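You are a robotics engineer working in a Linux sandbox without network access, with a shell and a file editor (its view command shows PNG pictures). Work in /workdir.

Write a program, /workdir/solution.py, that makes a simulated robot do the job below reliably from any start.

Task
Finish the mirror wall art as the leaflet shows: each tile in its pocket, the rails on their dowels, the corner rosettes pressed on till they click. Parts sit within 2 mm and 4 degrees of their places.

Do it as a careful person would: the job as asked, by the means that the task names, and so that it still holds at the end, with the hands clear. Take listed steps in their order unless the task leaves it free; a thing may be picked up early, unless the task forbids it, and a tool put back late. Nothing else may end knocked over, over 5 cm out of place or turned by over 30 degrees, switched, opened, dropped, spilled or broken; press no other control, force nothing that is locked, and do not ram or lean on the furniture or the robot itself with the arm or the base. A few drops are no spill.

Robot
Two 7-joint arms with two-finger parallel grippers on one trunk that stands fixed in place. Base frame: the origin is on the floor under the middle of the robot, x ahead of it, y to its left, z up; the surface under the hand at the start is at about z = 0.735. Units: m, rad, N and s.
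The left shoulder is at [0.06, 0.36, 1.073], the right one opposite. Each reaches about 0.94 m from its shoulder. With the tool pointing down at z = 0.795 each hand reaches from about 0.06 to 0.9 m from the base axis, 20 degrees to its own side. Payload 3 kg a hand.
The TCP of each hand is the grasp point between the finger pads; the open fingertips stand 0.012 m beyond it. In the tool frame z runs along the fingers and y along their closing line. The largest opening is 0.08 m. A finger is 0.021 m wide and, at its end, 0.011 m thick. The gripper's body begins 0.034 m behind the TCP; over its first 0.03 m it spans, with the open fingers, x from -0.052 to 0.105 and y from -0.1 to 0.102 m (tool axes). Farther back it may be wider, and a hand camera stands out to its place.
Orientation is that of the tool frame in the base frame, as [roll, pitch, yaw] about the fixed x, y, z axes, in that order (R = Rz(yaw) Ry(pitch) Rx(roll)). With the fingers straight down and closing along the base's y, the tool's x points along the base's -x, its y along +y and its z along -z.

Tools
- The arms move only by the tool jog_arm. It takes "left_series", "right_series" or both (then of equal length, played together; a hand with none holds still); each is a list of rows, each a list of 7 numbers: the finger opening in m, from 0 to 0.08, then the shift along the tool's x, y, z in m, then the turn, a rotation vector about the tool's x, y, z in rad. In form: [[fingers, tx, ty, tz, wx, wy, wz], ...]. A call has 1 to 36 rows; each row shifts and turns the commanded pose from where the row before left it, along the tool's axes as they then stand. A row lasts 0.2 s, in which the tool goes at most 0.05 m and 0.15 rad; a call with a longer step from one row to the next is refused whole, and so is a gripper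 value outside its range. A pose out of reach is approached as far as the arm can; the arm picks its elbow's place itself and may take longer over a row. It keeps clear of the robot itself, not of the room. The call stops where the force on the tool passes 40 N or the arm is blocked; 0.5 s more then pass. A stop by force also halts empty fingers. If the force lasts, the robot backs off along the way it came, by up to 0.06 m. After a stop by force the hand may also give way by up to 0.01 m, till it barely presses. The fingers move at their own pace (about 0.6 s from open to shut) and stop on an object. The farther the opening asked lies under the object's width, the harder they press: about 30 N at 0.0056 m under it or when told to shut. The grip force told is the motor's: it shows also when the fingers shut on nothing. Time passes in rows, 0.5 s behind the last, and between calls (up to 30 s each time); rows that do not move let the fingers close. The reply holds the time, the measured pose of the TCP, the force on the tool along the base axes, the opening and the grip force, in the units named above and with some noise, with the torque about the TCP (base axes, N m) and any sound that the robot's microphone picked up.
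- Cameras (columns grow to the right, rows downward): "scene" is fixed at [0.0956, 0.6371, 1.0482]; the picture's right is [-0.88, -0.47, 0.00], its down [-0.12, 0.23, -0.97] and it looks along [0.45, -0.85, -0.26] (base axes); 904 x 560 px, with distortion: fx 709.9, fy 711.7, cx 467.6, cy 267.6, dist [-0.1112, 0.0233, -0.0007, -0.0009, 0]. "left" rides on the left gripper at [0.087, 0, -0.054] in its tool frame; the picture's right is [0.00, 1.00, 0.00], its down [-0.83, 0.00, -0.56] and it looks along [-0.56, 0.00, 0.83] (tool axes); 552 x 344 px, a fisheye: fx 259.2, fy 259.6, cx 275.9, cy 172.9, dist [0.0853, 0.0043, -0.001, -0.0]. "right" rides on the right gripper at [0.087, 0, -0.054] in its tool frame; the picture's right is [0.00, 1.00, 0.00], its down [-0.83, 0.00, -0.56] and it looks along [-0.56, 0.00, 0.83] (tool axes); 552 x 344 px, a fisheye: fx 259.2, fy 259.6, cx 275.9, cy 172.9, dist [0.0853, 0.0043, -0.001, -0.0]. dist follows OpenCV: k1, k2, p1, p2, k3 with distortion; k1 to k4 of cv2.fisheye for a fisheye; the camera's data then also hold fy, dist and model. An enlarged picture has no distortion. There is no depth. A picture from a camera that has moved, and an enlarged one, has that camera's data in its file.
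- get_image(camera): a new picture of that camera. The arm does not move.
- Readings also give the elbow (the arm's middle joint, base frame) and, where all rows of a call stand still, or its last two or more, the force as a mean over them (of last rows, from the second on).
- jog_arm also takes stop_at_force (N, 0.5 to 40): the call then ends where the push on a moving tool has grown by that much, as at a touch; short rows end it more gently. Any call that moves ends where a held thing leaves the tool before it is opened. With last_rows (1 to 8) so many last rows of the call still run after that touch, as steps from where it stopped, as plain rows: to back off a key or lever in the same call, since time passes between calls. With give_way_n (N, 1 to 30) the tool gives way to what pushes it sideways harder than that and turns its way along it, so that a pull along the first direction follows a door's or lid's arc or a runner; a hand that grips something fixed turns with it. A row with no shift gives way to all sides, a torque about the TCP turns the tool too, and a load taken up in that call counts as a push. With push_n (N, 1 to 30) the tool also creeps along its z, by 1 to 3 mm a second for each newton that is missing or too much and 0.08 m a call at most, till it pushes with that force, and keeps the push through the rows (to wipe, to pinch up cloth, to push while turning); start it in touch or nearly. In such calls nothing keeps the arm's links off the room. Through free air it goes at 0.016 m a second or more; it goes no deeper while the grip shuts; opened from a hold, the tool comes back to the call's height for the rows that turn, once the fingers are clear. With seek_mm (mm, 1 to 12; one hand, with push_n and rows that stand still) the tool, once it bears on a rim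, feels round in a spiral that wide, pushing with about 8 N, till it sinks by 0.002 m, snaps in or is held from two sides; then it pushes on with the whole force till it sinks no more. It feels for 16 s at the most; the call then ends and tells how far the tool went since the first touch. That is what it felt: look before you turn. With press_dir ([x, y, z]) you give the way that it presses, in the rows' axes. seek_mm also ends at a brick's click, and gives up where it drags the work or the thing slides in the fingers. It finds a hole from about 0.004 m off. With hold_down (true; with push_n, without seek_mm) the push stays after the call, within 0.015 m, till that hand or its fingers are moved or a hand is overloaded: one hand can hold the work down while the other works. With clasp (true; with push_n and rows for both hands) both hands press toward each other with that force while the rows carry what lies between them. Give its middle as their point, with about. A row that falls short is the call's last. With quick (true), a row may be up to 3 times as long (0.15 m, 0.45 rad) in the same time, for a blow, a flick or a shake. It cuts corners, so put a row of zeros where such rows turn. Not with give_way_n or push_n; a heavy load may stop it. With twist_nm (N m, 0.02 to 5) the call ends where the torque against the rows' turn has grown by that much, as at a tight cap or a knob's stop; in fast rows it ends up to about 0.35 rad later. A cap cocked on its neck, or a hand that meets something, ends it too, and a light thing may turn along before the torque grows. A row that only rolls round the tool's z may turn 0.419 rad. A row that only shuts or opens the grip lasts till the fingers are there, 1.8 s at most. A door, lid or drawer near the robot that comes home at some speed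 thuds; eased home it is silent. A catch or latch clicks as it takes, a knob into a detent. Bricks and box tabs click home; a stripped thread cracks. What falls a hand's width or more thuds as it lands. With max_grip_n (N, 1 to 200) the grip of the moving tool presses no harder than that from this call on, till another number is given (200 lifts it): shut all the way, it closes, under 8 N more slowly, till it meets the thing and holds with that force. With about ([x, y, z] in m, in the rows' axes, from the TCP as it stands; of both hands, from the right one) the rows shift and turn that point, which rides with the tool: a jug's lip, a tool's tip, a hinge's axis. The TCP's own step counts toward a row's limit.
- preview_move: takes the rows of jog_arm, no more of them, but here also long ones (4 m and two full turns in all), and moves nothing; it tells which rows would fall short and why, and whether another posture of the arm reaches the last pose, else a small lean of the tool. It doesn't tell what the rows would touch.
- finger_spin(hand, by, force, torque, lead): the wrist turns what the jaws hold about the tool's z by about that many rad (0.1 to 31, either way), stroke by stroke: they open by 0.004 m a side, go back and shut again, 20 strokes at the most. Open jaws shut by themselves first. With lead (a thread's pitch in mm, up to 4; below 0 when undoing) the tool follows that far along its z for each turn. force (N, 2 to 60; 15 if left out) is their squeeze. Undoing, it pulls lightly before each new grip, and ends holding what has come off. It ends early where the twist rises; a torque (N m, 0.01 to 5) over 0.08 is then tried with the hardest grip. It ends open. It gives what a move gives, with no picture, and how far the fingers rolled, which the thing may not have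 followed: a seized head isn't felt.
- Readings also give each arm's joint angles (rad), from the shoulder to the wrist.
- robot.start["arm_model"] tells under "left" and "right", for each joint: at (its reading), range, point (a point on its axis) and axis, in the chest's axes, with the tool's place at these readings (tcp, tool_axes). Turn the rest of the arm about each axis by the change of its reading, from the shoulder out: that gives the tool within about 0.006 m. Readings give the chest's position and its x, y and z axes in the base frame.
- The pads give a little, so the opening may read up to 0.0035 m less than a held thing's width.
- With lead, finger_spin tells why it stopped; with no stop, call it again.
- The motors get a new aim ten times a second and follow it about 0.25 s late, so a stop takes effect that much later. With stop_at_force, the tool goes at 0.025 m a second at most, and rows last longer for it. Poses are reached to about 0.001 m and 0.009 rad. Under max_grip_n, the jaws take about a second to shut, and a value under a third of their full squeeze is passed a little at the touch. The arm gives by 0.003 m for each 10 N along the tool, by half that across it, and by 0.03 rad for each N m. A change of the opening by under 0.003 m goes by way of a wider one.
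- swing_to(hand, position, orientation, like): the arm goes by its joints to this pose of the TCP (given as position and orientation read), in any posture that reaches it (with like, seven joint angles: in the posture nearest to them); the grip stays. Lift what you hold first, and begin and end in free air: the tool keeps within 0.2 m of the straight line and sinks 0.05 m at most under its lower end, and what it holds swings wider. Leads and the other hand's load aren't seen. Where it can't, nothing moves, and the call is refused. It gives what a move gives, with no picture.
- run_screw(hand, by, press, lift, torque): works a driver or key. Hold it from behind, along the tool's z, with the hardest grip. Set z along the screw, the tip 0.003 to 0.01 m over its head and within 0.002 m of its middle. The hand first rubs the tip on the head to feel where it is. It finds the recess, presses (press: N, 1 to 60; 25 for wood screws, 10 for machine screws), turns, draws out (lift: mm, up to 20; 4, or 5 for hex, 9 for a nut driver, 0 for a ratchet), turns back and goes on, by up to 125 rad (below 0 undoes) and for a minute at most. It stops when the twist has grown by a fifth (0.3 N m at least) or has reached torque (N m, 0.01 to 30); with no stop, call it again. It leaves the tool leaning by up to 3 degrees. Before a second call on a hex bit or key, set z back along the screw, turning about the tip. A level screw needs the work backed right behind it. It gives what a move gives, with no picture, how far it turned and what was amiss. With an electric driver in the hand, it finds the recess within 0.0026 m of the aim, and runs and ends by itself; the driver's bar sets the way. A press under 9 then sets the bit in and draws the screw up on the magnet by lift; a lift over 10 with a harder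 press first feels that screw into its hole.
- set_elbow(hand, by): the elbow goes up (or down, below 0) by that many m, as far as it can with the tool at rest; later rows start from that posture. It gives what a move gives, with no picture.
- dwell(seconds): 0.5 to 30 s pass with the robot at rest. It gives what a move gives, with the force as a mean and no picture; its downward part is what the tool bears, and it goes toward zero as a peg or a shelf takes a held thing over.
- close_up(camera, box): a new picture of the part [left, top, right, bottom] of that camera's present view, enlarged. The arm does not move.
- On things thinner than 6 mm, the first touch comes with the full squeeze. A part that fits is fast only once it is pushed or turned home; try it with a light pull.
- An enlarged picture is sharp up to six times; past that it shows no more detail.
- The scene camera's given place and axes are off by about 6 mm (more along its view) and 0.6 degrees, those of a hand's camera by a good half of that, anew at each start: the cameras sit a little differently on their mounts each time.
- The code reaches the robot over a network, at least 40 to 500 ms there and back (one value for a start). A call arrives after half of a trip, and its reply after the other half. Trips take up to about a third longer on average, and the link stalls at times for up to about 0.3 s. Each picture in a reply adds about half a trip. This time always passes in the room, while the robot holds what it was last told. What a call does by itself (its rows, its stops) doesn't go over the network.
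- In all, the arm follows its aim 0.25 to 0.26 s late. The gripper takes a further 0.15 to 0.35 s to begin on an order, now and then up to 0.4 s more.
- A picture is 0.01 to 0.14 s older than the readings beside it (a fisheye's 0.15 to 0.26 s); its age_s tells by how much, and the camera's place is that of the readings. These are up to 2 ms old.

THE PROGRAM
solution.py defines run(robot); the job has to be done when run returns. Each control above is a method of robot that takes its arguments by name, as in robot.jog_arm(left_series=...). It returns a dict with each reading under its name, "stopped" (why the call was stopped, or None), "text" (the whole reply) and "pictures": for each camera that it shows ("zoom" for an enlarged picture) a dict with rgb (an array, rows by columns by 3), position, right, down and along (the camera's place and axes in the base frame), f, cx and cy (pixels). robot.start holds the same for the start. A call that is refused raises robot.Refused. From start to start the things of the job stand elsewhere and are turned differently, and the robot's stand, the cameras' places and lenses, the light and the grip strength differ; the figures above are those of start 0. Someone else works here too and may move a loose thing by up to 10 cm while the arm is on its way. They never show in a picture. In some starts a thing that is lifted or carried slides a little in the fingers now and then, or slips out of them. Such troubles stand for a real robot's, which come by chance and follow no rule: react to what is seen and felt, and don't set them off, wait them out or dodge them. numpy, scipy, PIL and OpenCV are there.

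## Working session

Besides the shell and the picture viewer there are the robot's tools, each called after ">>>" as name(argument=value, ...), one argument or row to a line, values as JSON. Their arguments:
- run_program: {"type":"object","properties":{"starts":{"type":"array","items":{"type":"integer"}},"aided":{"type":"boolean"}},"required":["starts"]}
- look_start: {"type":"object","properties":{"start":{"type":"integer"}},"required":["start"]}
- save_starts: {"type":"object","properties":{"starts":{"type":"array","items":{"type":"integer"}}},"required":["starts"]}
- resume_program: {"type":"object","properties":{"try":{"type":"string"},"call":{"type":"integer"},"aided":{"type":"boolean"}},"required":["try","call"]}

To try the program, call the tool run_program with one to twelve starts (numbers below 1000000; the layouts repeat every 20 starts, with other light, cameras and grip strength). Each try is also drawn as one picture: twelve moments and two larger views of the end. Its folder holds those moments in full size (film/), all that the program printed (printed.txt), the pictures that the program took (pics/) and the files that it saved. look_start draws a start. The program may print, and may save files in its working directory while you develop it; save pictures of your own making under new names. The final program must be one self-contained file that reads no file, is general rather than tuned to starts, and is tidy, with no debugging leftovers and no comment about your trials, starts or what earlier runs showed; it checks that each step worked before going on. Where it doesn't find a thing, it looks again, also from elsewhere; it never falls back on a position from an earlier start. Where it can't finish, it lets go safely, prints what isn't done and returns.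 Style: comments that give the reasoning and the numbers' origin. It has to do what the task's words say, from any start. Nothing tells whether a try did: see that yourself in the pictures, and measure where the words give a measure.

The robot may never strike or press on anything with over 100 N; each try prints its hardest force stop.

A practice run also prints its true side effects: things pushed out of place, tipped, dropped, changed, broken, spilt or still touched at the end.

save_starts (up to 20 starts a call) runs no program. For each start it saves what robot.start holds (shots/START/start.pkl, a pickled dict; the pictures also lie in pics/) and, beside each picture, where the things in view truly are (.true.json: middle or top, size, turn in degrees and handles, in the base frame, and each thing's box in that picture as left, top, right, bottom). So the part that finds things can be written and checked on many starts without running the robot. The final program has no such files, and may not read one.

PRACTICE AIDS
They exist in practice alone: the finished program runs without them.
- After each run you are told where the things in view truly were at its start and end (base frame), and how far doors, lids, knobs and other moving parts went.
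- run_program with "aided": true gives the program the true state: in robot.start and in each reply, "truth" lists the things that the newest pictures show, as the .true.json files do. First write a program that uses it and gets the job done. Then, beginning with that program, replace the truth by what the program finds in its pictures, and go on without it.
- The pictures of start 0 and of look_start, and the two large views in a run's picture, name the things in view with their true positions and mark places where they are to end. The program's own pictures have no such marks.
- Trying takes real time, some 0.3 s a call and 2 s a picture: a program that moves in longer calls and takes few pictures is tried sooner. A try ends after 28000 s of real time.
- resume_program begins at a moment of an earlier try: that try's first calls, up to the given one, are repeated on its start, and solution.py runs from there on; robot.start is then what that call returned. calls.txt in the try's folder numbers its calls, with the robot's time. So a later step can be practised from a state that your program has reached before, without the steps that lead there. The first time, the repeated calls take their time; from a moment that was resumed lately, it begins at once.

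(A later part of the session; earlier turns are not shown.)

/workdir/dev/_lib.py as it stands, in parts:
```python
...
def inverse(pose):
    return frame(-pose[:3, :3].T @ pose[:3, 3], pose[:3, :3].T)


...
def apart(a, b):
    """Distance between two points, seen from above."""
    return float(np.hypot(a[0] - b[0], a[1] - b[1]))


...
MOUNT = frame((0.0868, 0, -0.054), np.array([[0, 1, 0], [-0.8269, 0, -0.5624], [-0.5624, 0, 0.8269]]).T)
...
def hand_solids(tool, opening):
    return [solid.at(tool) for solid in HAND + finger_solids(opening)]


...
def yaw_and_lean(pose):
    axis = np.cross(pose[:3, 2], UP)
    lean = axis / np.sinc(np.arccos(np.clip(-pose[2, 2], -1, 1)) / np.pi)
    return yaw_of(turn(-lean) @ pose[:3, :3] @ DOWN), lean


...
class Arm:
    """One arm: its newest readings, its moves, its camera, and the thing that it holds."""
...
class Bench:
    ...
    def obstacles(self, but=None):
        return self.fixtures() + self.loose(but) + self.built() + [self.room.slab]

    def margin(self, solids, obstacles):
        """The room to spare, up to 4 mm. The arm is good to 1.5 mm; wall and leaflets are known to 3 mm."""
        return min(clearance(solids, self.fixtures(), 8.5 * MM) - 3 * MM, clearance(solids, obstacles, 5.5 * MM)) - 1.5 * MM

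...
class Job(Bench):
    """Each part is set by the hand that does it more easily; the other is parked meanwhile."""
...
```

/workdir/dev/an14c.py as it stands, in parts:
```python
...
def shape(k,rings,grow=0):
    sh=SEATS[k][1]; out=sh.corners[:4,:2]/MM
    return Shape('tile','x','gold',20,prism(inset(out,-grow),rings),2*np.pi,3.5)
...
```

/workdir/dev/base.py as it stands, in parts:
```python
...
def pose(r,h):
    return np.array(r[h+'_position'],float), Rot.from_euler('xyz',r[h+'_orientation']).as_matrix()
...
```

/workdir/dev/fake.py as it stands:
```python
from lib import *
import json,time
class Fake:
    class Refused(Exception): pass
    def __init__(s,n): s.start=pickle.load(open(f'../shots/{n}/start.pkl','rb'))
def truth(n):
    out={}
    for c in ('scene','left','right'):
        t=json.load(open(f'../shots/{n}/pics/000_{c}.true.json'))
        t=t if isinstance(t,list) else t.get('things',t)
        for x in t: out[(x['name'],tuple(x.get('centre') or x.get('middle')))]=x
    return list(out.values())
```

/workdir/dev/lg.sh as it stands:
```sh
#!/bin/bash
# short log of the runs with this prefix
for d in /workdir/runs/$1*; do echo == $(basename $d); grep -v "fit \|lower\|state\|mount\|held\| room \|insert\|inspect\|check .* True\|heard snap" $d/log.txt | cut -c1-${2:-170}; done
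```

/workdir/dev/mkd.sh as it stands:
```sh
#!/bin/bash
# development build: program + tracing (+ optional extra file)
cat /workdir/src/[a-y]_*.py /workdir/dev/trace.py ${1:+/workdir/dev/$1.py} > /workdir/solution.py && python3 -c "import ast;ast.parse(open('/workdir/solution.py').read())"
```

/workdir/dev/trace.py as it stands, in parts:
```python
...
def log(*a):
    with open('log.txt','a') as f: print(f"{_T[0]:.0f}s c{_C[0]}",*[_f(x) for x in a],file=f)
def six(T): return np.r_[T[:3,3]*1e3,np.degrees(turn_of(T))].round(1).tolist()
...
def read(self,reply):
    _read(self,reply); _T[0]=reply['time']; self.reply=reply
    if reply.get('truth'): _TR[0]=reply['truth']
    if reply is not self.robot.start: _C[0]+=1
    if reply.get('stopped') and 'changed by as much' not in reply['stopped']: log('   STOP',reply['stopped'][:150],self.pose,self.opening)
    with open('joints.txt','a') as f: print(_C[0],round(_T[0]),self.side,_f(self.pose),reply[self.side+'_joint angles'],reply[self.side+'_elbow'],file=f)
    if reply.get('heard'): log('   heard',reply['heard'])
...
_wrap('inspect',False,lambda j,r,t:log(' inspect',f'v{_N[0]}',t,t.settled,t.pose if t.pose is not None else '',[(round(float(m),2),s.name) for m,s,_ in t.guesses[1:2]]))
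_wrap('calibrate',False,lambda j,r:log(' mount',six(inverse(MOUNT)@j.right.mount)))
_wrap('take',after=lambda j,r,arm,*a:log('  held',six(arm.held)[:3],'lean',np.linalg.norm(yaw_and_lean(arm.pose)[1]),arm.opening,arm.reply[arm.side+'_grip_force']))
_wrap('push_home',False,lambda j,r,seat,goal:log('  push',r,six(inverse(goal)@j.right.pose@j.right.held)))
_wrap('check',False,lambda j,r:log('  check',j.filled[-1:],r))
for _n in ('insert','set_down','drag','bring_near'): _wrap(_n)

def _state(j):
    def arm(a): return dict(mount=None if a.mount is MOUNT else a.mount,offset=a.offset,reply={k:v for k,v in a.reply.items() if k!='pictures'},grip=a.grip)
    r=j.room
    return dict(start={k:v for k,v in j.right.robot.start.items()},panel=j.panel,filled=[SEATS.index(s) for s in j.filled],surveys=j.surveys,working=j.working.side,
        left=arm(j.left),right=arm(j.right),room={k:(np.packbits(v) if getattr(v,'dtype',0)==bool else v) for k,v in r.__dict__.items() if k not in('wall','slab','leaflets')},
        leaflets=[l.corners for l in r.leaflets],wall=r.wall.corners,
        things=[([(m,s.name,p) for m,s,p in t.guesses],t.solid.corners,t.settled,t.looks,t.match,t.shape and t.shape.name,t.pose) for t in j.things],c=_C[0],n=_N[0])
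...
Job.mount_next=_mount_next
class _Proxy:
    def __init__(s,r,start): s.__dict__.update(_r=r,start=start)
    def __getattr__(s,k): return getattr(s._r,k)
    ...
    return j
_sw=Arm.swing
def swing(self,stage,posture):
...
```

```bash
cd /workdir; cat src/d_survey.py
```

```text
# ---------------------------------------------------------------- the table and what is on it

CELL = 1.5 * MM                                    # about one pixel of an overview
PLAN = np.stack(np.meshgrid(np.arange(0.1, 1.1, CELL), np.arange(-0.85, 0.55, CELL), [TABLE], indexing="ij"), -1)[:, :, 0]
LEAFLET = (0.42, 0.125, 0.29, 0.22)                # width, set-back and height of the top, depth of the foot
GOOD = 0.53                                        # a part's own shape matches by 0.6 to 0.95, foreign things by under 0.5
TALLEST = 40 * MM                                  # nothing loose on the table is higher than a rosette


def blue_level(views):
    """The ratio of blue to red that parts the blue table from the warm room, for this camera and light."""
    blue = np.concatenate([(view.logs[..., 2] - view.logs[..., 0]).ravel() for view in views]).clip(-0.35, 0.5)
    level = 0.0
    for _ in range(10):
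        level = (blue[blue > level].mean() + blue[blue <= level].mean()) / 2
    return level


def bare_table(view, level, within=True):
    """Which pixels show the bare table. Black and silver are nearly neutral, so they are
    told by their difference from the table around them."""
    logs = view.logs
    bare = within & (logs[..., 2] - logs[..., 0] > level) & (view.rgb.min(2) < 240)       # glare has no colour
    for _ in range(2):
        weight = bare.astype(np.float32)
        around = cv2.blur(logs * weight[..., None], (61, 61)) / (cv2.blur(weight, (61, 61))[..., None] + 1e-6)
        off = logs - around
        bare &= (off[..., 2] - off[..., 0] > -0.09) & (np.abs(off.mean(2)) < 0.4)
    return bare


def silhouette(view, points):
    """The pixels that the hull of these points covers."""
    mask = np.zeros(view.rgb.shape[:2], np.uint8)
    pixels = view.project(points).clip(-1e4, 1e4)
    return cv2.fillConvexPoly(mask, cv2.convexHull(np.rint(pixels).astype(np.int32)), 1) > 0


def in_sight(view):
    """The pixels that the fingers leave free."""
    return ~np.any([silhouette(view, solid.corners) for solid in view.fingers()], 0)


def lay_flat(view, mask):
    """A mask of pixels as a mask on the plan of the table."""
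    return cv2.remap(mask.astype(np.uint8), view.project(PLAN).astype(np.float32), None, cv2.INTER_NEAREST) > 0


class Room:
    """The table's edges, the wall at its right end and the leaflets, from a set of overviews."""

    def __init__(self, views):
        self.level = blue_level(views)
        seen = np.any([lay_flat(view, in_sight(view)) for view in views], 0)
        bare = np.any([lay_flat(view, in_sight(view) & bare_table(view, self.level)) for view in views], 0)
        labels, _ = ndimage.label(cv2.morphologyEx(bare.astype(np.uint8), cv2.MORPH_OPEN, np.ones((3, 3))))
        sizes = np.bincount(labels[labels > 0])
        table = labels == sizes.argmax()
        # Parts hide the table's edges in places, so the outermost rows and columns count.
        self.front = np.percentile(PLAN[table.argmax(0)[table.any(0)], 0, 0], 30) - CELL / 2
        self.end = np.percentile(PLAN[0, table.argmax(1)[table.any(1)], 1], 25) - CELL / 2
        self.top = (PLAN[..., 0] > self.front) & (PLAN[..., 1] > self.end)
        self.bare, self.seen = bare & self.top, seen
        self.wall = block((-1, 2), (-2, self.end - 2 * MM), (0, 2))       # the table stands 2 mm off it
        self.slab = block((-1, 2), (-2, 2), (0, TABLE))
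        # Where a thing may be stood: on the table, 25 mm from its edges and from all that is out of sight.
        table = cv2.morphologyEx(table.astype(np.uint8), cv2.MORPH_CLOSE, np.ones((61, 61)))
        self.inland = cv2.erode(table, np.ones((33, 33))) > 0
        self.leaflets = []

    def panel_guess(self):
        """Where a covered patch of the panel's size has bare table all round it."""
        covered = cv2.resize(np.where(self.seen & self.top, 1.0 - 2 * self.bare, 0).astype(np.float32), None,
                             fx=0.5, fy=0.5, interpolation=cv2.INTER_AREA)
        axis = np.arange(-70, 71) * 2 * CELL
        spots = np.stack(np.meshgrid(axis, axis, [TABLE], indexing="ij"), -1)[:, :, 0]
        best = -np.inf, None
        for yaw in np.radians(np.arange(-180, 0, 3)):
            out = (np.abs(carry(inverse(flat(0, 0, yaw)), spots)[..., :2]) - np.array(BASE[:2]) * MM).max(-1)
            inner, rim = out < 0, (out > 3 * MM) & (out < 18 * MM)
            scores = cv2.filter2D(covered, -1, (inner / inner.sum() - rim / rim.sum()).astype(np.float32),
                                  borderType=cv2.BORDER_CONSTANT)
            row, column = np.unravel_index(scores.argmax(), scores.shape)
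            if scores.max() > best[0]:
                best = scores.max(), flat(*PLAN[2 * row, 2 * column, :2] + CELL / 2, yaw)
        return best[1]

    def find_leaflets(self, panel):
        """A leaflet's lower edge is a long straight line with bare table before it and none behind it."""
        depth = int(0.06 / CELL)
        covered = ~self.bare & self.seen & ~near_panel(panel, PLAN, 0.03)
        behind = ndimage.minimum_filter1d(covered | ~self.seen, depth, axis=0, origin=-(depth // 2))
        points = PLAN[1:][behind[1:] & covered[1:] & self.bare[:-1]]
        self.leaflets, (width, back, height, foot) = [], LEAFLET
        while len(points):
            votes = []
            for yaw in np.radians(np.arange(-25, 25, 0.25)):
                offsets = np.sort(points @ heading(yaw))
                counts = np.searchsorted(offsets, offsets + 3 * CELL) - np.arange(len(offsets))
                votes.append((counts.max(), yaw, offsets[counts.argmax()] + 1.5 * CELL))
            count, yaw, offset = max(votes)
            if count * CELL < 0.08:
                break
            edge = flat(*(offset * heading(yaw))[:2], yaw)
            local = carry(inverse(edge), points)
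            on_line = np.flatnonzero(np.abs(local[:, 0]) < 3 * CELL)
            on_line = on_line[local[on_line, 1].argsort()]
            run = max(np.split(on_line, np.flatnonzero(np.diff(local[on_line, 1]) > 0.05) + 1), key=len)
            ends = local[run[[0, -1]], 1]
            points = np.delete(points, run, 0)
            if len(run) * CELL < 0.08:
                continue
            # What is missing of its width lies at the end that is out of sight, or else at either.
            hidden = np.array([not self.has(self.seen, carry(edge, (0, end + side * 0.02, 0)))
                               for end, side in zip(ends, (-1, 1))])
            missing = max(0.0, width - (ends[1] - ends[0]))
            ends += np.array([-1, 1]) * (missing * hidden if hidden.any() else min(missing, 0.04))
            corners = [(x, y, z) for y in ends for x, z in ((-2 * MM, 0), (back, height), (foot, height), (foot, 0))]
            self.leaflets.append(Solid(carry(edge, corners)))

    @staticmethod
    def has(mask, points):
        """Looks points up in a mask on the plan."""
        cells = np.rint((np.asarray(points)[..., :2] - PLAN[0, 0, :2]) / CELL).astype(int)
        cells = cells.clip(0, np.array(mask.shape) - 1)
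        return mask[cells[..., 0], cells[..., 1]]


def near_panel(panel, points, margin):
    return (np.abs(carry(inverse(panel), points)[..., :2]) < np.array(BASE[:2]) * MM + margin).all(-1)


class Thing:
    """Something loose. Its shape is a guess until a close look has settled it; None is no part of ours."""

    def __init__(self, guesses, solid=None):
        self.guesses, self.settled, self.looks, self.moves, self.doubt = guesses, False, 0, 0, 0.0
        self.match, self.shape, self.pose = guesses[0] if guesses else (0.0, None, None)
        self.solid = solid or self.shape.hull.at(self.pose)

    @property
    def spot(self):
        return self.solid.corners.mean(0)

    @property
    def is_rail(self):
        return self.shape is not None and self.shape.kind == "rail"

    def stands_at(self, pose):
        self.pose, self.solid, self.doubt = pose, self.shape.hull.at(pose), 0.0

    def moved_to(self, pose, doubt):
        """It is sure to be there within the doubt, but needs a new look."""
        self.stands_at(pose)
        self.settled, self.looks, self.doubt, self.match = False, 0, doubt, 1.0
        self.guesses, self.moves = [(1.0, self.shape, pose)], self.moves + 1


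def colour_odds(view, shape, pose):
    """What the colour takes off a match. The mirror tops may show anything, so it counts only mildly."""
    logs, corners = view.logs, carry(pose, shape.corners)
    inner = silhouette(view, corners)
    around = silhouette(view, corners.mean(0) + 1.8 * (corners - corners.mean(0))) & ~inner
    if inner.sum() < 20 or around.sum() < 20 or np.median(view.rgb[inner, 1]) > 220:      # glare has no colour
        return 0.0
    off = logs[inner] - np.median(logs[around], 0)
    gold = np.clip((-np.percentile(off[:, 2] - off[:, 0], 10) - 0.45) / 0.2, 0, 1)
    dark = np.clip((-np.percentile(off.mean(1), 35) - 0.1) / 0.4, 0, 1)
    return {"gold": 0.15 * (1 - gold), "black": 0.15 * gold + 0.08 * (1 - dark),
            "silver": 0.15 * gold + 0.08 * dark}[shape.colour]


def identify(view, shapes, spot, radius, yaw=0.0, swing=np.pi):
    """The likeliest shapes and poses of the thing near a spot, as (match, shape, pose)."""
    found = []
    for _, group in itertools.groupby(shapes, lambda shape: shape.kind):
        found += search(view, list(group), spot, radius, yaw, swing)
    # A short rail's edges fit a long rail as well, but a long one's fit a short rail only by two thirds.
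    return sorted([(match - colour_odds(view, shape, pose) + 0.1 * (shape.name == "long rail"), shape, pose)
                   for match, shape, pose in found], key=lambda item: -item[0])


def find_things(views, room, model, panel, shapes):
    """Explains every patch of the overviews that is not bare table, the best seen first."""
    patches = []
    for view in views:
        spots = view.on_level(np.indices(view.rgb.shape[1::-1]).T, TABLE)
        free = in_sight(view) & (spots[..., 0] > room.front + 2 * MM) & (spots[..., 1] > room.end + 2 * MM)
        for solid in room.leaflets + [solid.at(panel) for solid in model.solids]:
            free &= ~ndimage.binary_dilation(silhouette(view, solid.corners), iterations=3)
        mask = ndimage.binary_fill_holes(free & ~bare_table(view, room.level, free))
        mask = cv2.morphologyEx(mask.astype(np.uint8), cv2.MORPH_OPEN, np.ones((5, 5)))
        labels, count = ndimage.label(mask)
        cut = ndimage.binary_dilation(~in_sight(view), iterations=3, border_value=1)
        for label in range(1, count + 1):
            patch = labels == label
            slant = apart(spots[patch].mean(0), view.camera[:3, 3])
            patches.append((slant + (patch & cut).any(), view, patch, ~room.has(room.bare, spots)))
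    things = []
    for _, view, patch, covered in sorted(patches, key=lambda item: item[0]):
        pixel = ((view.camera[2, 3] - TABLE) / view.f / MM) ** 2           # its area on the table, in square mm
        for _ in range(4):
            for thing in things:
                if view.inside(view.project(thing.spot), -150):
                    outline = silhouette(view, thing.solid.corners)
                    patch = patch & (cv2.dilate(outline.astype(np.uint8), np.ones((9, 9))) == 0)
            labels, count = ndimage.label(cv2.morphologyEx(patch.astype(np.uint8), cv2.MORPH_OPEN, np.ones((7, 7))))
            if not count:
                break
            largest = labels == np.bincount(labels[labels > 0]).argmax()
            if largest.sum() * pixel < 250:        # under half the least tile
                break
            thing = explain(view, largest, shapes)
            if thing.match > GOOD or (largest & covered).sum() * pixel > 100:
                things.append(thing)
            else:                                  # the halo of a glare: other views show the bare table there
                patch = patch & ~largest
    return things


def explain(view, patch, shapes):
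    """The thing that makes a patch of pixels, or the best part of it."""
    points = view.on_level(np.argwhere(patch)[:, ::-1], TABLE + 10 * MM)
    middle, (_, axes) = points.mean(0), np.linalg.eigh(np.cov(points[:, :2].T))
    width, length = np.ptp(points[:, :2] @ axes, axis=0)
    rails = [shape for shape in shapes if shape.kind == "rail"]
    if length > 0.12 and rails:
        extra = max(0.0, width - 0.03)             # two rails may have run together
        guesses = identify(view, rails, middle, 12 * MM + extra / 2, np.arctan2(*axes[::-1, 1]), 0.06 + extra / length)
    else:
        radius = min(10 * MM + max(0.0, length - 0.07) / 2, 0.04)
        guesses = identify(view, [shape for shape in shapes if shape.kind != "rail"], middle, radius)

    def overlap(shape, pose):
        outline = silhouette(view, carry(pose, shape.corners))
        return (outline & patch).sum() / (outline | patch).sum()

    # The other kit's parts match some edges of ours, but not their whole outline.
    guesses = sorted([(match - 0.5 * max(0.0, 0.75 - overlap(shape, pose)), shape, pose)
                      for match, shape, pose in guesses], key=lambda item: -item[0])
    return Thing(guesses, None if guesses and guesses[0][0] > GOOD else column(points, TABLE, TABLE + TALLEST))
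```

```bash
cd /workdir/dev; python3 - <<'E'
s=open('trace.py').read()
s=s.replace("lambda j,r:log(' mount',six(inverse(MOUNT)@j.right.mount))","lambda j,r,a:log(' mount',a,six(inverse(MOUNT)@a.mount))")
s=s.replace("lambda j,r,seat,goal:log('  push',r,six(inverse(goal)@j.right.pose@j.right.held))","lambda j,r,a,seat,goal:log('  push',r,six(inverse(goal)@a.pose@a.held))")
s=s.replace("lambda j,r:log('  check',j.filled[-1:],r)","lambda j,r,*a:log('  check',j.filled[-1:],r)")
s=s.replace("j.right.robot.start","j.arms[0].robot.start").replace("left=arm(j.left),right=arm(j.right)","left=arm(j.arms[1]),right=arm(j.arms[0])")
a=s.index("class _Proxy"); b=s.index("_sw=Arm.swing")
s=s[:a]+s[b:]
s=s.replace("('insert','set_down','drag','bring_near')","('insert','set_down','drag')")
s+='''
_park=Job.park
def park(self,arm): log('  park',arm); _park(self,arm)
Job.park=park
'''
open('trace.py','w').write(s)
E
cat > xtruth.py <<'E'
_drag=Job.drag
def drag(self,arm,thing,tool,opening,shift):
    def truth():
        r=arm.robot.get_image(camera='scene'); c=[t for t in r.get('truth',[]) if thing.shape.kind in t['name']]
        if not c: return None
        t=min(c,key=lambda t:apart(t['centre'],thing.spot)); return t['centre'],t['yaw'],t['tilt']
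    log('lean',np.linalg.norm(yaw_and_lean(tool)[1]),self.margin(hand_solids(tool,opening),self.obstacles(thing))*1e3,truth()); _drag(self,arm,thing,tool,opening,shift); log('  dragged',truth())
Job.drag=drag
E
./mkd.sh xtruth; cat lib.py | head -30; export OMP_NUM_THREADS=1 OPENBLAS_NUM_THREADS=1; (nice python3 kin2.py > kin_all.txt 2>&1 &) 
```

```text
import glob,os,sys,pickle
_src=''.join(open(f).read() for f in sorted(glob.glob('/workdir/src/[a-y]_*.py')))
open('/workdir/dev/_lib.py','w').write(_src)
from _lib import *
import sv
from mont import mont
def mk(z,mount=None):
    cam=frame(z['position'],turn(turn_of(np.c_[z['right'],z['down'],z['along']])))
    return View(z,cam@inverse(MOUNT),MOUNT.copy() if mount is None else mount,0.08)
def draw(view,items,scale=1):
    im=cv2.resize(view.rgb[:,:,::-1].astype(np.uint8),None,fx=scale,fy=scale,interpolation=cv2.INTER_CUBIC)
    for model,pose,*c in items:
        for e in (view.project(carry(pose,view.open_edges(model,pose)))+.5)*scale-.5:
            a,b=e[0]*.7+e[1]*.3,e[0]*.3+e[1]*.7
            cv2.line(im,tuple(np.rint(a*16).astype(int)),tuple(np.rint(b*16).astype(int)),c[0] if c else (0,0,255),1,cv2.LINE_AA,4)
    return im[::-1,::-1].copy()
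STARTS=[0,1,3,8,22,24,25,26,27,29,31,32,33,34,35,36]
def ld(path):
    z=pickle.load(open(path,'rb')); z['rgb']=cv2.imdecode(z['rgb'],1); return View(z,z['tool'],z['mount'],z['opening']),z
def six(T): return np.r_[T[:3,3]*1e3,np.degrees(turn_of(T))].round(2)
```

>>> run_program(
  starts=[12,6],
  aided=true,
)

```text
start 12: the program ran to its end; ended at 1106 s after 574 calls; force stops 0; side effects: none; picture: runs/031_start12/film.png
truly, at the start (base frame, m): painted art panel middle [0.345, -0.18, 0.745], turned -88.0 degrees; gold mirror tile middle [0.524, 0.176, 0.742], turned -106.0 degrees; black mirror tile middle [0.538, -0.081, 0.742], turned 26.0 degrees; silver mirror tile middle [0.444, 0.087, 0.742], turned -106.0 degrees; silver mirror tile middle [0.275, 0.3, 0.742], turned -60.0 degrees; gold mirror tile middle [0.261, 0.061, 0.742], turned 95.0 degrees; silver mirror tile middle [0.661, 0.157, 0.742], turned -107.0 degrees; black mirror tile middle [0.467, 0.227, 0.742], turned 85.0 degrees; black mirror tile middle [0.394, 0.258, 0.742], turned -169.0 degrees; silver mirror tile middle [0.374, 0.057, 0.742], turned -90.0 degrees; gold mirror tile middle [0.251, 0.215, 0.742], turned -16.0 degrees; long frame rail middle [0.37, -0.39, 0.746], turned 0.0 degrees; long frame rail middle [0.381, -0.425, 0.746], turned 0.0 degrees; short frame rail middle [0.309, -0.472, 0.746], turned -5.0 degrees; short frame rail middle [0.449, -0.521, 0.746], turned -1.0 degrees; corner rosette middle [0.377, 0.119, 0.754], turned -161.0 degrees
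truly, at the end (base frame, m): painted art panel middle [0.345, -0.18, 0.745], turned -88.0 degrees; gold mirror tile middle [0.369, -0.1, 0.758], turned -76.0 degrees; black mirror tile middle [0.378, -0.137, 0.758], turned -76.0 degrees; silver mirror tile middle [0.389, -0.182, 0.758], turned -76.0 degrees; silver mirror tile middle [0.326, -0.107, 0.758], turned -76.0 degrees; gold mirror tile middle [0.338, -0.153, 0.758], turned -76.0 degrees; silver mirror tile middle [0.352, -0.206, 0.758], turned -76.0 degrees; black mirror tile middle [0.363, -0.247, 0.758], turned -76.0 degrees; black mirror tile middle [0.299, -0.175, 0.758], turned -76.0 degrees; silver mirror tile middle [0.31, -0.221, 0.758], turned -76.0 degrees; gold mirror tile middle [0.319, -0.257, 0.758], turned -76.0 degrees; long frame rail middle [0.442, -0.177, 0.755], turned 92.0 degrees; long frame rail middle [0.249, -0.184, 0.755], turned 92.0 degrees; short frame rail middle [0.35, -0.316, 0.755], turned 2.0 degrees; short frame rail middle [0.34, -0.045, 0.755], turned 2.0 degrees; corner rosette middle [0.254, -0.32, 0.763], turned 156.0 degrees
Looking again: the black tile 61 x 30 has been moved.
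Looking again: the rosette has slipped out of the hand.
The wall art is finished.

start 6: the program ran to its end; ended at 1335 s after 750 calls; force stops 0; side effects: none; picture: runs/031_start6/film.png
truly, at the start (base frame, m): painted art panel middle [0.34, -0.18, 0.745], turned -91.0 degrees; gold mirror tile middle [0.544, 0.116, 0.742], turned 153.0 degrees; black mirror tile middle [0.243, 0.05, 0.742], turned 98.0 degrees; silver mirror tile middle [0.306, 0.274, 0.742], turned 23.0 degrees; silver mirror tile middle [0.556, -0.001, 0.742], turned 83.0 degrees; gold mirror tile middle [0.319, 0.109, 0.742], turned -13.0 degrees; silver mirror tile middle [0.443, 0.021, 0.742], turned 92.0 degrees; black mirror tile middle [0.469, 0.131, 0.742], turned 178.0 degrees; black mirror tile middle [0.31, 0.021, 0.742], turned 86.0 degrees; silver mirror tile middle [0.369, 0.019, 0.742], turned -40.0 degrees; gold mirror tile middle [0.443, 0.219, 0.742], turned -136.0 degrees; long frame rail middle [0.411, -0.38, 0.746], turned 5.0 degrees; long frame rail middle [0.423, -0.436, 0.746], turned 2.0 degrees; short frame rail middle [0.392, -0.483, 0.746], turned 2.0 degrees; short frame rail middle [0.377, -0.535, 0.746], turned 9.0 degrees; corner rosette middle [0.647, 0.087, 0.754], turned 97.0 degrees
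truly, at the end (base frame, m): painted art panel middle [0.34, -0.18, 0.745], turned -91.0 degrees; gold mirror tile middle [0.367, -0.101, 0.758], turned -79.0 degrees; black mirror tile middle [0.374, -0.138, 0.758], turned -80.0 degrees; silver mirror tile middle [0.383, -0.183, 0.758], turned -79.0 degrees; silver mirror tile middle [0.325, -0.104, 0.758], turned -79.0 degrees; gold mirror tile middle [0.334, -0.153, 0.758], turned -80.0 degrees; silver mirror tile middle [0.345, -0.206, 0.758], turned -79.0 degrees; black mirror tile middle [0.354, -0.25, 0.758], turned -79.0 degrees; black mirror tile middle [0.294, -0.172, 0.758], turned -80.0 degrees; silver mirror tile middle [0.304, -0.219, 0.758], turned -79.0 degrees; gold mirror tile middle [0.311, -0.256, 0.758], turned -81.0 degrees; long frame rail middle [0.435, -0.182, 0.755], turned 89.0 degrees; long frame rail middle [0.243, -0.177, 0.755], turned 89.0 degrees; short frame rail middle [0.342, -0.044, 0.755], turned -2.0 degrees; short frame rail middle [0.336, -0.316, 0.755], turned -1.0 degrees; corner rosette middle [0.241, -0.314, 0.763], turned -84.0 degrees
Looking again: something is in the way of the fingers at the short rail.
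Looking again: something lies on the seat of the rosette.
Looking again: something lies on the seat of the rosette.
Looking again: the right arm finds no way.
Looking again: something lies on the seat of the rosette.
The wall art is finished.
```

```bash
cd /workdir; dev/lg.sh 031 200 | grep -v "^[0-9]*s c[0-9]* take"; cat dev/kin_all.txt | cut -c1-200
```

```text
== 031_start12
0s c0 survey
0s c0   park left
32s c18    swing [0.0, -0.3, 0.2, 2.5, 0.1, 0.9, 0.5] -> [-0.9, -0.6, 1.1, 2.5, 0.6, 1.1, -1.8] off 0.072
52s c30   park right
102s c46   park left
115s c49    swing [-0.9, -0.6, 1.1, 2.5, 0.7, 1.1, -0.6] -> [0.2, -0.3, 0.0, 2.5, 0.0, 0.9, -0.9] off 0.03
139s c63   push True [0.1, -0.5, -0.3, 0.2, -0.3, -0.3]
151s c71   park right
169s c74    swing [0.6, -0.3, -0.3, 2.5, -0.1, 0.9, -0.0] -> [0.9, -0.3, -0.7, 2.5, -0.3, 0.9, -1.2] off 0.038
197s c89   push True [0.1, -0.3, -0.1, 0.1, 0.2, -0.1]
215s c100 TROUBLE the black tile 61 x 30 has been moved
219s c102 survey
219s c102   park left
300s c137   push True [0.8, 0.2, 0.1, -0.1, 0.1, 0.3]
306s c143 lean 0.45 4.0 [[0.528, 0.302, 0.742], 86.0, 0]
306s c143 drag right <black tile 61 x 30 0.67 [0.529, 0.304]> [536.2, 306.6, 764.2, -5.2] 0.0 [-0.071, -0.071, 0.0]
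332s c150   dragged [[0.458, 0.231, 0.742], 86.0, 0]
345s c155    swing [0.5, -0.3, -0.3, 2.5, -0.1, 0.9, -0.5] -> [0.3, -0.3, -0.0, 2.5, -0.0, 0.9, -0.5] off 0.026
369s c167   push True [-0.3, 0.5, 1.5, -0.0, 0.2, 0.1]
379s c171    swing [0.8, -0.3, -0.5, 2.5, -0.2, 0.9, 1.3] -> [-1.0, -0.7, 1.2, 2.5, 0.7, 1.1, 0.6] off 0.024
390s c176    swing [-1.0, -0.7, 1.2, 2.5, 0.7, 1.1, 0.6] -> [0.2, -0.3, 0.0, 2.5, 0.0, 0.9, 0.5] off 0.023
434s c202   push True [-0.3, -0.6, 0.5, 0.0, 0.0, 0.1]
467s c224   push True [0.3, 0.6, 0.7, 0.2, -0.2, -0.0]
501s c246   push True [0.3, -0.3, -0.4, -0.1, 0.0, -0.1]
516s c257   park right
536s c260    swing [0.7, -0.3, -0.5, 2.5, -0.2, 0.9, 0.0] -> [-0.4, -0.3, 0.6, 2.5, 0.2, 0.9, -2.8] off 0.083
556s c272   push True [0.2, -0.4, 0.1, 0.1, -0.1, 0.2]
597s c295   push True [-0.4, -0.6, 0.1, 0.0, 0.1, 0.1]
627s c310 set_down left [300.0, 220.0, 735.0, 29.0]
649s c319    swing [0.3, -0.3, -0.0, 2.5, -0.0, 0.9, 0.0] -> [-0.5, -0.4, 0.7, 2.5, 0.3, 0.9, 0.6] off 0.029
671s c331   push True [-0.5, -0.4, 0.5, -0.2, -0.1, 0.3]
680s c339   park left
710s c352   push False [1.1, 0.8, 7.6, -0.1, 0.1, 0.2]
717s c357   push True [-0.1, -0.2, 1.0, 0.2, 0.0, 0.0]
759s c380   push True [0.1, 0.0, 1.2, 0.1, -0.1, -0.0]
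797s c403   push True [-0.3, -0.1, 2.4, 0.1, -0.2, -0.0]
816s c413    swing [-0.1, -0.3, 0.3, 2.5, 0.1, 0.9, 0.6] -> [0.7, -0.3, -0.5, 2.5, -0.2, 0.9, 1.3] off 0.054
816s c414 lean 0.3 4.0 [[0.449, -0.521, 0.746], -1.0, 0]
816s c414 drag right <short rail 0.90 [0.449, -0.521]> [449.2, -539.8, 764.7, 89.2] 0.03 [0.001, 0.1, 0.0]
837s c422   dragged [[0.452, -0.421, 0.746], -1.0, 0]
849s c427    swing [1.0, -0.4, -0.7, 2.5, -0.3, 0.9, 0.2] -> [-0.2, -0.3, 0.5, 2.5, 0.2, 0.9, -0.3] off 0.038
875s c443   push True [-0.2, 0.6, 0.2, -0.1, -0.1, -0.1]
903s c462 TROUBLE the rosette has slipped out of the hand
907s c464 survey
968s c495   push True [-0.6, -0.2, 0.0, 0.1, 0.1, 0.3]
986s c505    swing [-0.3, -0.3, 0.6, 2.5, 0.2, 0.9, -0.2] -> [0.1, -0.3, 0.1, 2.5, 0.1, 0.9, -2.8] off 0.047
1010s c519   push True [0.0, 0.2, -0.0, -0.2, -0.1, 0.2]
1049s c541   push True [-0.4, -0.3, -0.2, -0.1, -0.1, -0.0]
1060s c549   park right
1093s c564   push True [-0.2, 0.4, 0.1, 0.2, 0.0, 0.0]
1100s c569   park left
== 031_start6
0s c0 survey
0s c0   park left
31s c18    swing [-0.1, -0.3, 0.3, 2.5, 0.1, 0.9, 0.5] -> [-0.9, -0.6, 1.1, 2.5, 0.6, 1.1, -1.8] off 0.078
49s c30   park right
130s c61   push True [0.2, 0.6, -0.2, 0.0, -0.0, -0.1]
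165s c80   push True [0.5, 0.0, -0.1, 0.2, -0.2, 0.3]
205s c110   push True [-0.3, 0.0, 0.3, -0.1, 0.0, -0.3]
214s c119 lean 0.2 4.0 [[0.556, -0.001, 0.742], 83.0, 0]
214s c119 drag left <silver tile 53 x 30 0.78 [0.556, -0.001]> [566.2, 1.0, 762.6, 173.9] 0.0 [-0.071, -0.071, 0.0]
240s c126   dragged [[0.486, -0.071, 0.742], 81.0, 0]
268s c141   push True [-0.4, 0.7, 0.1, -0.3, 0.1, -0.2]
289s c151    swing [-0.0, -0.3, 0.3, 2.5, 0.1, 0.9, -0.1] -> [0.9, -0.3, -0.6, 2.5, -0.3, 0.9, -0.2] off 0.047
316s c168   push False [-0.5, 0.5, 2.5, -0.1, -0.3, 0.1]
322s c173   push True [-0.3, -0.1, 1.1, 0.5, -0.1, -0.0]
337s c180    swing [0.4, -0.3, -0.2, 2.5, -0.1, 0.9, -2.7] -> [-0.9, -0.6, 1.1, 2.5, 0.7, 1.1, -0.5] off 0.057
340s c183   park left
352s c186    swing [-0.9, -0.6, 1.1, 2.5, 0.7, 1.1, -0.6] -> [-0.4, -0.4, 0.7, 2.5, 0.3, 0.9, -2.6] off 0.002
376s c200   push True [-0.7, -0.1, -0.3, -0.1, -0.2, -0.2]
416s c227   push True [-0.0, 0.1, 0.3, 0.1, -0.0, 0.1]
429s c238   park right
459s c252   push True [0.4, -0.5, 0.6, 0.2, -0.1, 0.2]
471s c259    swing [0.1, -0.3, 0.1, 2.5, 0.0, 0.9, -0.2] -> [0.4, -0.3, -0.2, 2.5, -0.1, 0.9, -0.7] off 0.029
500s c278   push True [0.4, 0.2, 1.1, -0.2, 0.4, 0.0]
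539s c303   push True [-1.1, 0.7, 1.3, -0.0, -0.1, 0.0]
547s c311   park left
582s c330   push True [-0.1, -0.1, 0.0, -0.0, -0.1, 0.1]
621s c356   push True [0.1, 0.5, -0.2, 0.2, -0.2, -0.2]
635s c363    swing [-0.4, -0.4, 0.7, 2.5, 0.3, 0.9, 0.4] -> [-0.9, -0.7, 1.1, 2.5, 0.7, 1.1, 0.2] off 0.038
650s c371    swing [-1.0, -0.7, 1.2, 2.5, 0.7, 1.1, 0.6] -> [0.2, -0.3, 0.0, 2.5, 0.0, 0.9, -0.3] off 0.019
658s c376 TROUBLE something is in the way of the fingers at the short rail
662s c378 survey
700s c395    swing [0.1, -0.3, 0.1, 2.5, 0.0, 0.9, 0.5] -> [-0.9, -0.7, 1.1, 2.5, 0.7, 1.1, 0.2] off 0.043
714s c403    swing [-1.0, -0.7, 1.1, 2.5, 0.7, 1.1, 0.2] -> [0.2, -0.3, 0.0, 2.5, 0.0, 0.9, -0.3] off 0.014
726s c412 set_down right [380.0, -460.0, 735.0, -178.3]
762s c434   push True [-0.1, 0.1, 0.2, -0.1, 0.0, -0.1]
784s c441    swing [0.3, -0.3, -0.1, 2.5, -0.0, 0.9, -0.7] -> [-0.8, -0.6, 1.1, 2.5, 0.6, 1.0, 0.7] off 0.036
784s c442 lean 0.5 2.861 [[0.378, -0.537, 0.746], 8.0, 0]
784s c442 drag right <short rail 0.88 [0.377, -0.537]> [379.2, -552.6, 765.5, 98.0] 0.03 [-0.014, 0.099, 0.0]
804s c450   dragged [[0.365, -0.441, 0.746], 8.0, 0]
810s c452    swing [-0.8, -0.5, 1.1, 2.5, 0.6, 1.0, 0.7] -> [-0.9, -0.6, 1.1, 2.5, 0.6, 1.1, -0.5] off 0.015
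820s c457    swing [-0.9, -0.6, 1.1, 2.5, 0.6, 1.0, -0.5] -> [-0.3, -0.3, 0.6, 2.5, 0.2, 0.9, -0.5] off 0.043
843s c474   push True [-0.1, -0.4, 1.3, -0.0, -0.5, -0.1]
852s c478    swing [-0.4, -0.3, 0.6, 2.5, 0.2, 0.9, -0.0] -> [0.9, -0.3, -0.6, 2.5, -0.3, 0.9, -0.8] off 0.059
888s c500   push True [-0.8, -0.8, -0.1, -0.1, -0.3, -0.1]
923s c524   push True [-0.2, -0.9, -0.5, 0.1, -0.1, -0.2]
951s c542 TROUBLE something lies on the seat of the rosette
951s c542 set_down right [507.8, -125.7, 734.8, -0.0]
962s c548 survey
1003s c572   check ['seat14'] False
1036s c593 TROUBLE something lies on the seat of the rosette
1036s c593 set_down right [505.8, -126.3, 734.8, -0.0]
1047s c599 survey
1055s c603 TROUBLE the right arm finds no way
1055s c603 survey
1092s c627   check ['seat14'] False
1117s c642 TROUBLE something lies on the seat of the rosette
1117s c642 set_down right [507.2, -124.7, 734.6, 0.0]
1129s c648 survey
1167s c672   check ['seat14'] False
1207s c696   push True [0.2, -0.2, -0.3, 0.1, -0.2, 0.1]
1213s c701   park right
1265s c714 set_down left [620.0, 100.0, 735.0, -0.0]
1279s c720    swing [1.1, -0.4, -0.8, 2.5, -0.3, 0.9, -1.0] -> [0.2, -0.3, 0.0, 2.5, 0.0, 0.9, 0.6] off 0.003
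1323s c740   push True [-0.0, -0.5, 0.1, -0.4, 0.1, -0.2]
1329s c745   park left
L0 filled 18 worst 0.046 swings 3 4|4L|RRRRRRRRRRRRRRRRR cpu 29 slowest 7
  DRAG right short rail [ 0.444 -0.598] wall 42 hook lean 0.85 shift [-29.  96.]
L1 filled 18 worst 0.031 swings 12 4|4LLL|RRRRRRRRRRRRRRR cpu 37 slowest 7
  FERRY right silver tile 57 x 20 [0.72 0.02] lean 0.50 open 12 -> [0.66 0.02]
  DRAG right black tile 55 x 24 [0.61  0.095] wall 784 press lean 0.20 shift [-38. -92.]
  right long rail [ 0.4  -0.52] lean 0.50 open 12 -> seat11
  right short rail [ 0.39 -0.58] lean 0.50 open 12 -> seat12
  DRAG right short rail [ 0.466 -0.655] wall 34 hook lean 0.95 shift [-32.  95.]
  FERRY right rosette [ 0.63 -0.58] lean 0.00 open 12 -> [ 0.62 -0.5 ]
  right rosette [ 0.62 -0.5 ] lean 0.50 open 12 -> seat15
L2 filled 18 worst 0.026 swings 1 4|4|RRRRRR||R|L|RRRRRRRRRR cpu 28 slowest 5
  FERRY left silver tile 57 x 20 [0.74 0.13] lean 0.25 open 12 -> [0.66 0.14]
  DRAG right short rail [ 0.546 -0.556] wall 84 hook lean 0.30 shift [  1. 100.]
  DRAG right short rail [ 0.54  -0.613] wall 27 press lean 0.70 shift [79. 62.]
  DRAG right short rail [ 0.557 -0.599] wall 41 hook lean 0.85 shift [-14.  99.]
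L3 filled 18 worst 0.037 swings 7 4|4LL|RRRRR|L|RRRRRRRRRR cpu 32 slowest 6
  DRAG right silver tile 57 x 20 [0.831 0.016] wall 656 press lean 0.70 shift [-92. -38.]
  DRAG right gold tile 58 x 24 [ 0.732 -0.096] wall 544 press lean 0.20 shift [-53. -53.]
  DRAG right short rail [ 0.474 -0.539] wall 101 hook lean 0.30 shift [  3. 100.]
  DRAG right short rail [ 0.486 -0.597] wall 42 press lean 0.50 shift [92. 40.]
  DRAG right short rail [ 0.507 -0.589] wall 51 hook lean 0.50 shift [11. 99.]
L4 filled 6 worst 0.058 swings 1 4|4LLLLLL cpu 25 slowest 1
  TROUBLE no part for step 3 is within reach
L5 filled 18 worst 0.001 swings 2 4|4|RRRRRR|L|RRRRRRRRRRR cpu 27 slowest 2
  FERRY right gold tile 58 x 24 [0.72 0.1 ] lean 0.50 open 12 -> [0.66 0.1 ]
  DRAG right short rail [ 0.505 -0.562] wall 78 hook lean 0.30 shift [ -8. 100.]
L6 filled 18 worst 0.035 swings 14 4|4LLLLL|R|LLLL|RRRRRRR|L cpu 93 slowest 34
  DRAG left silver tile 53 x 30 [ 0.555 -0.   ] wall 590 press lean 0.20 shift [-71. -71.]
  right long rail [ 0.42 -0.44] lean 0.50 open 12 -> seat11
  FERRY right short rail [ 0.39 -0.48] lean 0.25 open 12 -> [ 0.38 -0.46]
  DRAG right short rail [ 0.377 -0.535] wall 55 hook lean 0.50 shift [-16.  99.]
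  FERRY left rosette [0.65 0.09] lean 0.25 open 12 -> [0.62 0.1 ]
  left rosette [0.62 0.1 ] lean 0.50 open 12 -> seat15
L7 filled 18 worst 0.012 swings 9 4|4LLLLLL|RRRRRRRRRRRR cpu 32 slowest 3
  FERRY left gold tile 47 x 20 [0.59 0.18] lean 0.25 open 12 -> [0.58 0.18]
  DRAG right gold tile 58 x 24 [0.7   0.119] wall 759 press lean 0.20 shift [-71. -71.]
  DRAG right short rail [ 0.441 -0.585] wall 55 press lean 0.30 shift [82. 57.]
  DRAG right short rail [ 0.459 -0.572] wall 68 hook lean 0.30 shift [ -8. 100.]
  !! right gap 0.034@(0, 0) miss 0.013 low 0.000 hand 0.020 from [0.68 0.04 0.86] to [ 0.48 -0.25  1.01] q [ 1.3 -0.5 -1.   2.5 -0.5  1.   1. ] load None
L8 filled 6 worst 0.031 swings 1 4|3L|RRR|L|R| cpu 29 slowest 8
  DRAG left silver tile 57 x 20 [0.86  0.022] wall 711 press lean 0.70 shift [-19. -46.]
  TROUBLE no part for step 3 is within reach
L9 filled 18 worst 0.024 swings 5 4|4LLLLLLLL|RRRRRRRRRR cpu 26 slowest 2
  DRAG right black tile 55 x 24 [0.558 0.221] wall 861 press lean 0.20 shift [-38. -92.]
  DRAG right short rail [ 0.445 -0.549] wall 91 hook lean 0.30 shift [-17.  98.]
  DRAG right short rail [ 0.432 -0.613] wall 27 hook lean 0.95 shift [  6. 100.]
L10 filled 18 worst 0.057 swings 0 4|3|RRRRRRRRRRRRRRRRRR cpu 26 slowest 2
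  DRAG right silver tile 45 x 24 [0.782 0.093] wall 784 press lean 0.70 shift [-71. -71.]
  right short rail [ 0.59 -0.58] lean 0.50 open 12 -> seat12
  DRAG right short rail [ 0.517 -0.633] wall 57 hook lean 0.70 shift [  4. 100.]
L11 filled 18 worst 0.024 swings 9 4|4LLLLLLLLLL|RR||RRRRR|L cpu 68 slowest 32
  right long rail [ 0.41 -0.42] lean 0.50 open 12 -> seat11
  DRAG left short rail [ 0.315 -0.481] wall 109 press lean 0.70 shift [99. 16.]
  !! right gap 0.095@(5, 5) miss 0.020 low 0.000 hand 0.020 from [ 0.37 -0.05  0.8 ] to [ 0.48 -0.25  1.01] q [-0.7 -0.4  0.9  2.5  0.4  1.   0.4] load None
  DRAG right short rail [ 0.314 -0.561] wall 29 hook lean 0.95 shift [  5. 100.]
L12 filled 18 worst 0.021 swings 13 4|4L|RRRRRR|LLL|RRRRRRR|L cpu 54 slowest 12
  FERRY left gold tile 58 x 24 [0.25 0.21] lean 0.50 open 12 -> [0.3  0.22]
  right long rail [ 0.38 -0.43] lean 0.50 open 12 -> seat11
  DRAG right short rail [ 0.45  -0.521] wall 69 hook lean 0.30 shift [  2. 100.]
L13 filled 18 worst 0.016 swings 14 4|4LL|RRRRRR|LL|RR||RRRRR|L cpu 44 slowest 12
  right long rail [ 0.39 -0.43] lean 0.50 open 12 -> seat11
  DRAG left short rail [ 0.331 -0.489] wall 102 press lean 0.70 shift [71. 23.]
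  DRAG right short rail [ 0.38  -0.554] wall 36 hook lean 0.95 shift [-30.  95.]
L14 filled 13 worst -0.081 swings 15 4|4LLL|R|L|RR|LLL|RRR cpu 53 slowest 10
  FERRY left black tile 61 x 30 [0.67 0.1 ] lean 0.00 open 12 -> [0.67 0.1 ]
  right long rail [ 0.38 -0.43] lean 0.50 open 12 -> seat11
  !! right gap 0.061@(5, 5) miss 0.048 low 0.048 hand 0.014 from [ 0.37 -0.46  0.93] to [ 0.36 -0.53  0.76] q [-2.8 -0.5  2.7  2.6  2.1 -0.1 -0.8] load None
  DRAG right short rail [ 0.359 -0.517] wall 74 hook lean 0.30 shift [-19.  98.]
  raise elbow
  !! right gap -0.081@(0, 3) miss 0.565 low 0.000 hand 0.020 from [ 0.34 -0.44  0.81] to [ 0.48 -0.25  1.01] q [-2.4  0.   2.9  2.6  2.9 -0.6 -1.5] load None
  TROUBLE no part for step 5 is within reach
L15 filled 18 worst 0.028 swings 8 4|4LLLL|RRR|LL|RRRRRRRR|L cpu 27 slowest 4
  DRAG right black tile 40 x 20 [ 0.604 -0.289] wall 350 press lean 0.20 shift [-38.  92.]
  DRAG right short rail [ 0.41  -0.589] wall 51 press lean 0.30 shift [87. 49.]
  DRAG right short rail [ 0.429 -0.578] wall 61 hook lean 0.30 shift [  1. 100.]
L16 filled 18 worst 0.039 swings 4 4|4L|RRRRRRRRRRRRRRRRR cpu 33 slowest 8
  !! right gap 0.099@(4, 0) miss 0.000 low 0.000 hand 0.003 from [ 0.74 -0.02  0.75] to [ 0.48 -0.37  0.8 ] q [-0.1  0.2  0.1  2.6 -0.1  0.3  1.4] load black tile 61 x 30
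  FERRY right short rail [ 0.43 -0.6 ] lean 0.00 open 12 -> [ 0.58 -0.5 ]
L17 filled 18 worst 0.034 swings 14 4|4LLL|RRRRRRRRRRRRRRR cpu 37 slowest 5
  DRAG left black tile 61 x 30 [0.678 0.139] wall 779 press lean 0.20 shift [-71. -71.]
  DRAG right silver tile 45 x 24 [0.556 0.205] wall 845 press lean 0.20 shift [-38. -92.]
  DRAG right short rail [ 0.361 -0.578] wall 61 press lean 0.30 shift [96. 28.]
  DRAG right short rail [ 0.382 -0.572] wall 67 hook lean 0.30 shift [24. 97.]
  right rosette [ 0.6  -0.37] lean 0.50 open 12 -> seat15
L18 filled 13 worst 0.026 swings 7 4|4LLLLLLLLLL|RRR cpu 52 slowest 23
  DRAG left silver tile 45 x 24 [0.626 0.147] wall 786 press lean 0.20 shift [-38. -92.]
  right long rail [ 0.38 -0.47] lean 0.50 open 12 -> seat11
  DRAG right short rail [ 0.323 -0.54 ] wall 100 hook lean 0.30 shift [26. 97.]
  TROUBLE no part for step 5 is within reach
L19 filled 18 worst 0.054 swings 2 4|4LL|RRRR||RRRRRRRRRRRR cpu 32 slowest 12
  FERRY left silver tile 57 x 20 [0.63 0.2 ] lean 0.25 open 12 -> [0.62 0.18]
  DRAG right short rail [ 0.521 -0.591] wall 49 hook lean 0.85 shift [23. 97.]
```

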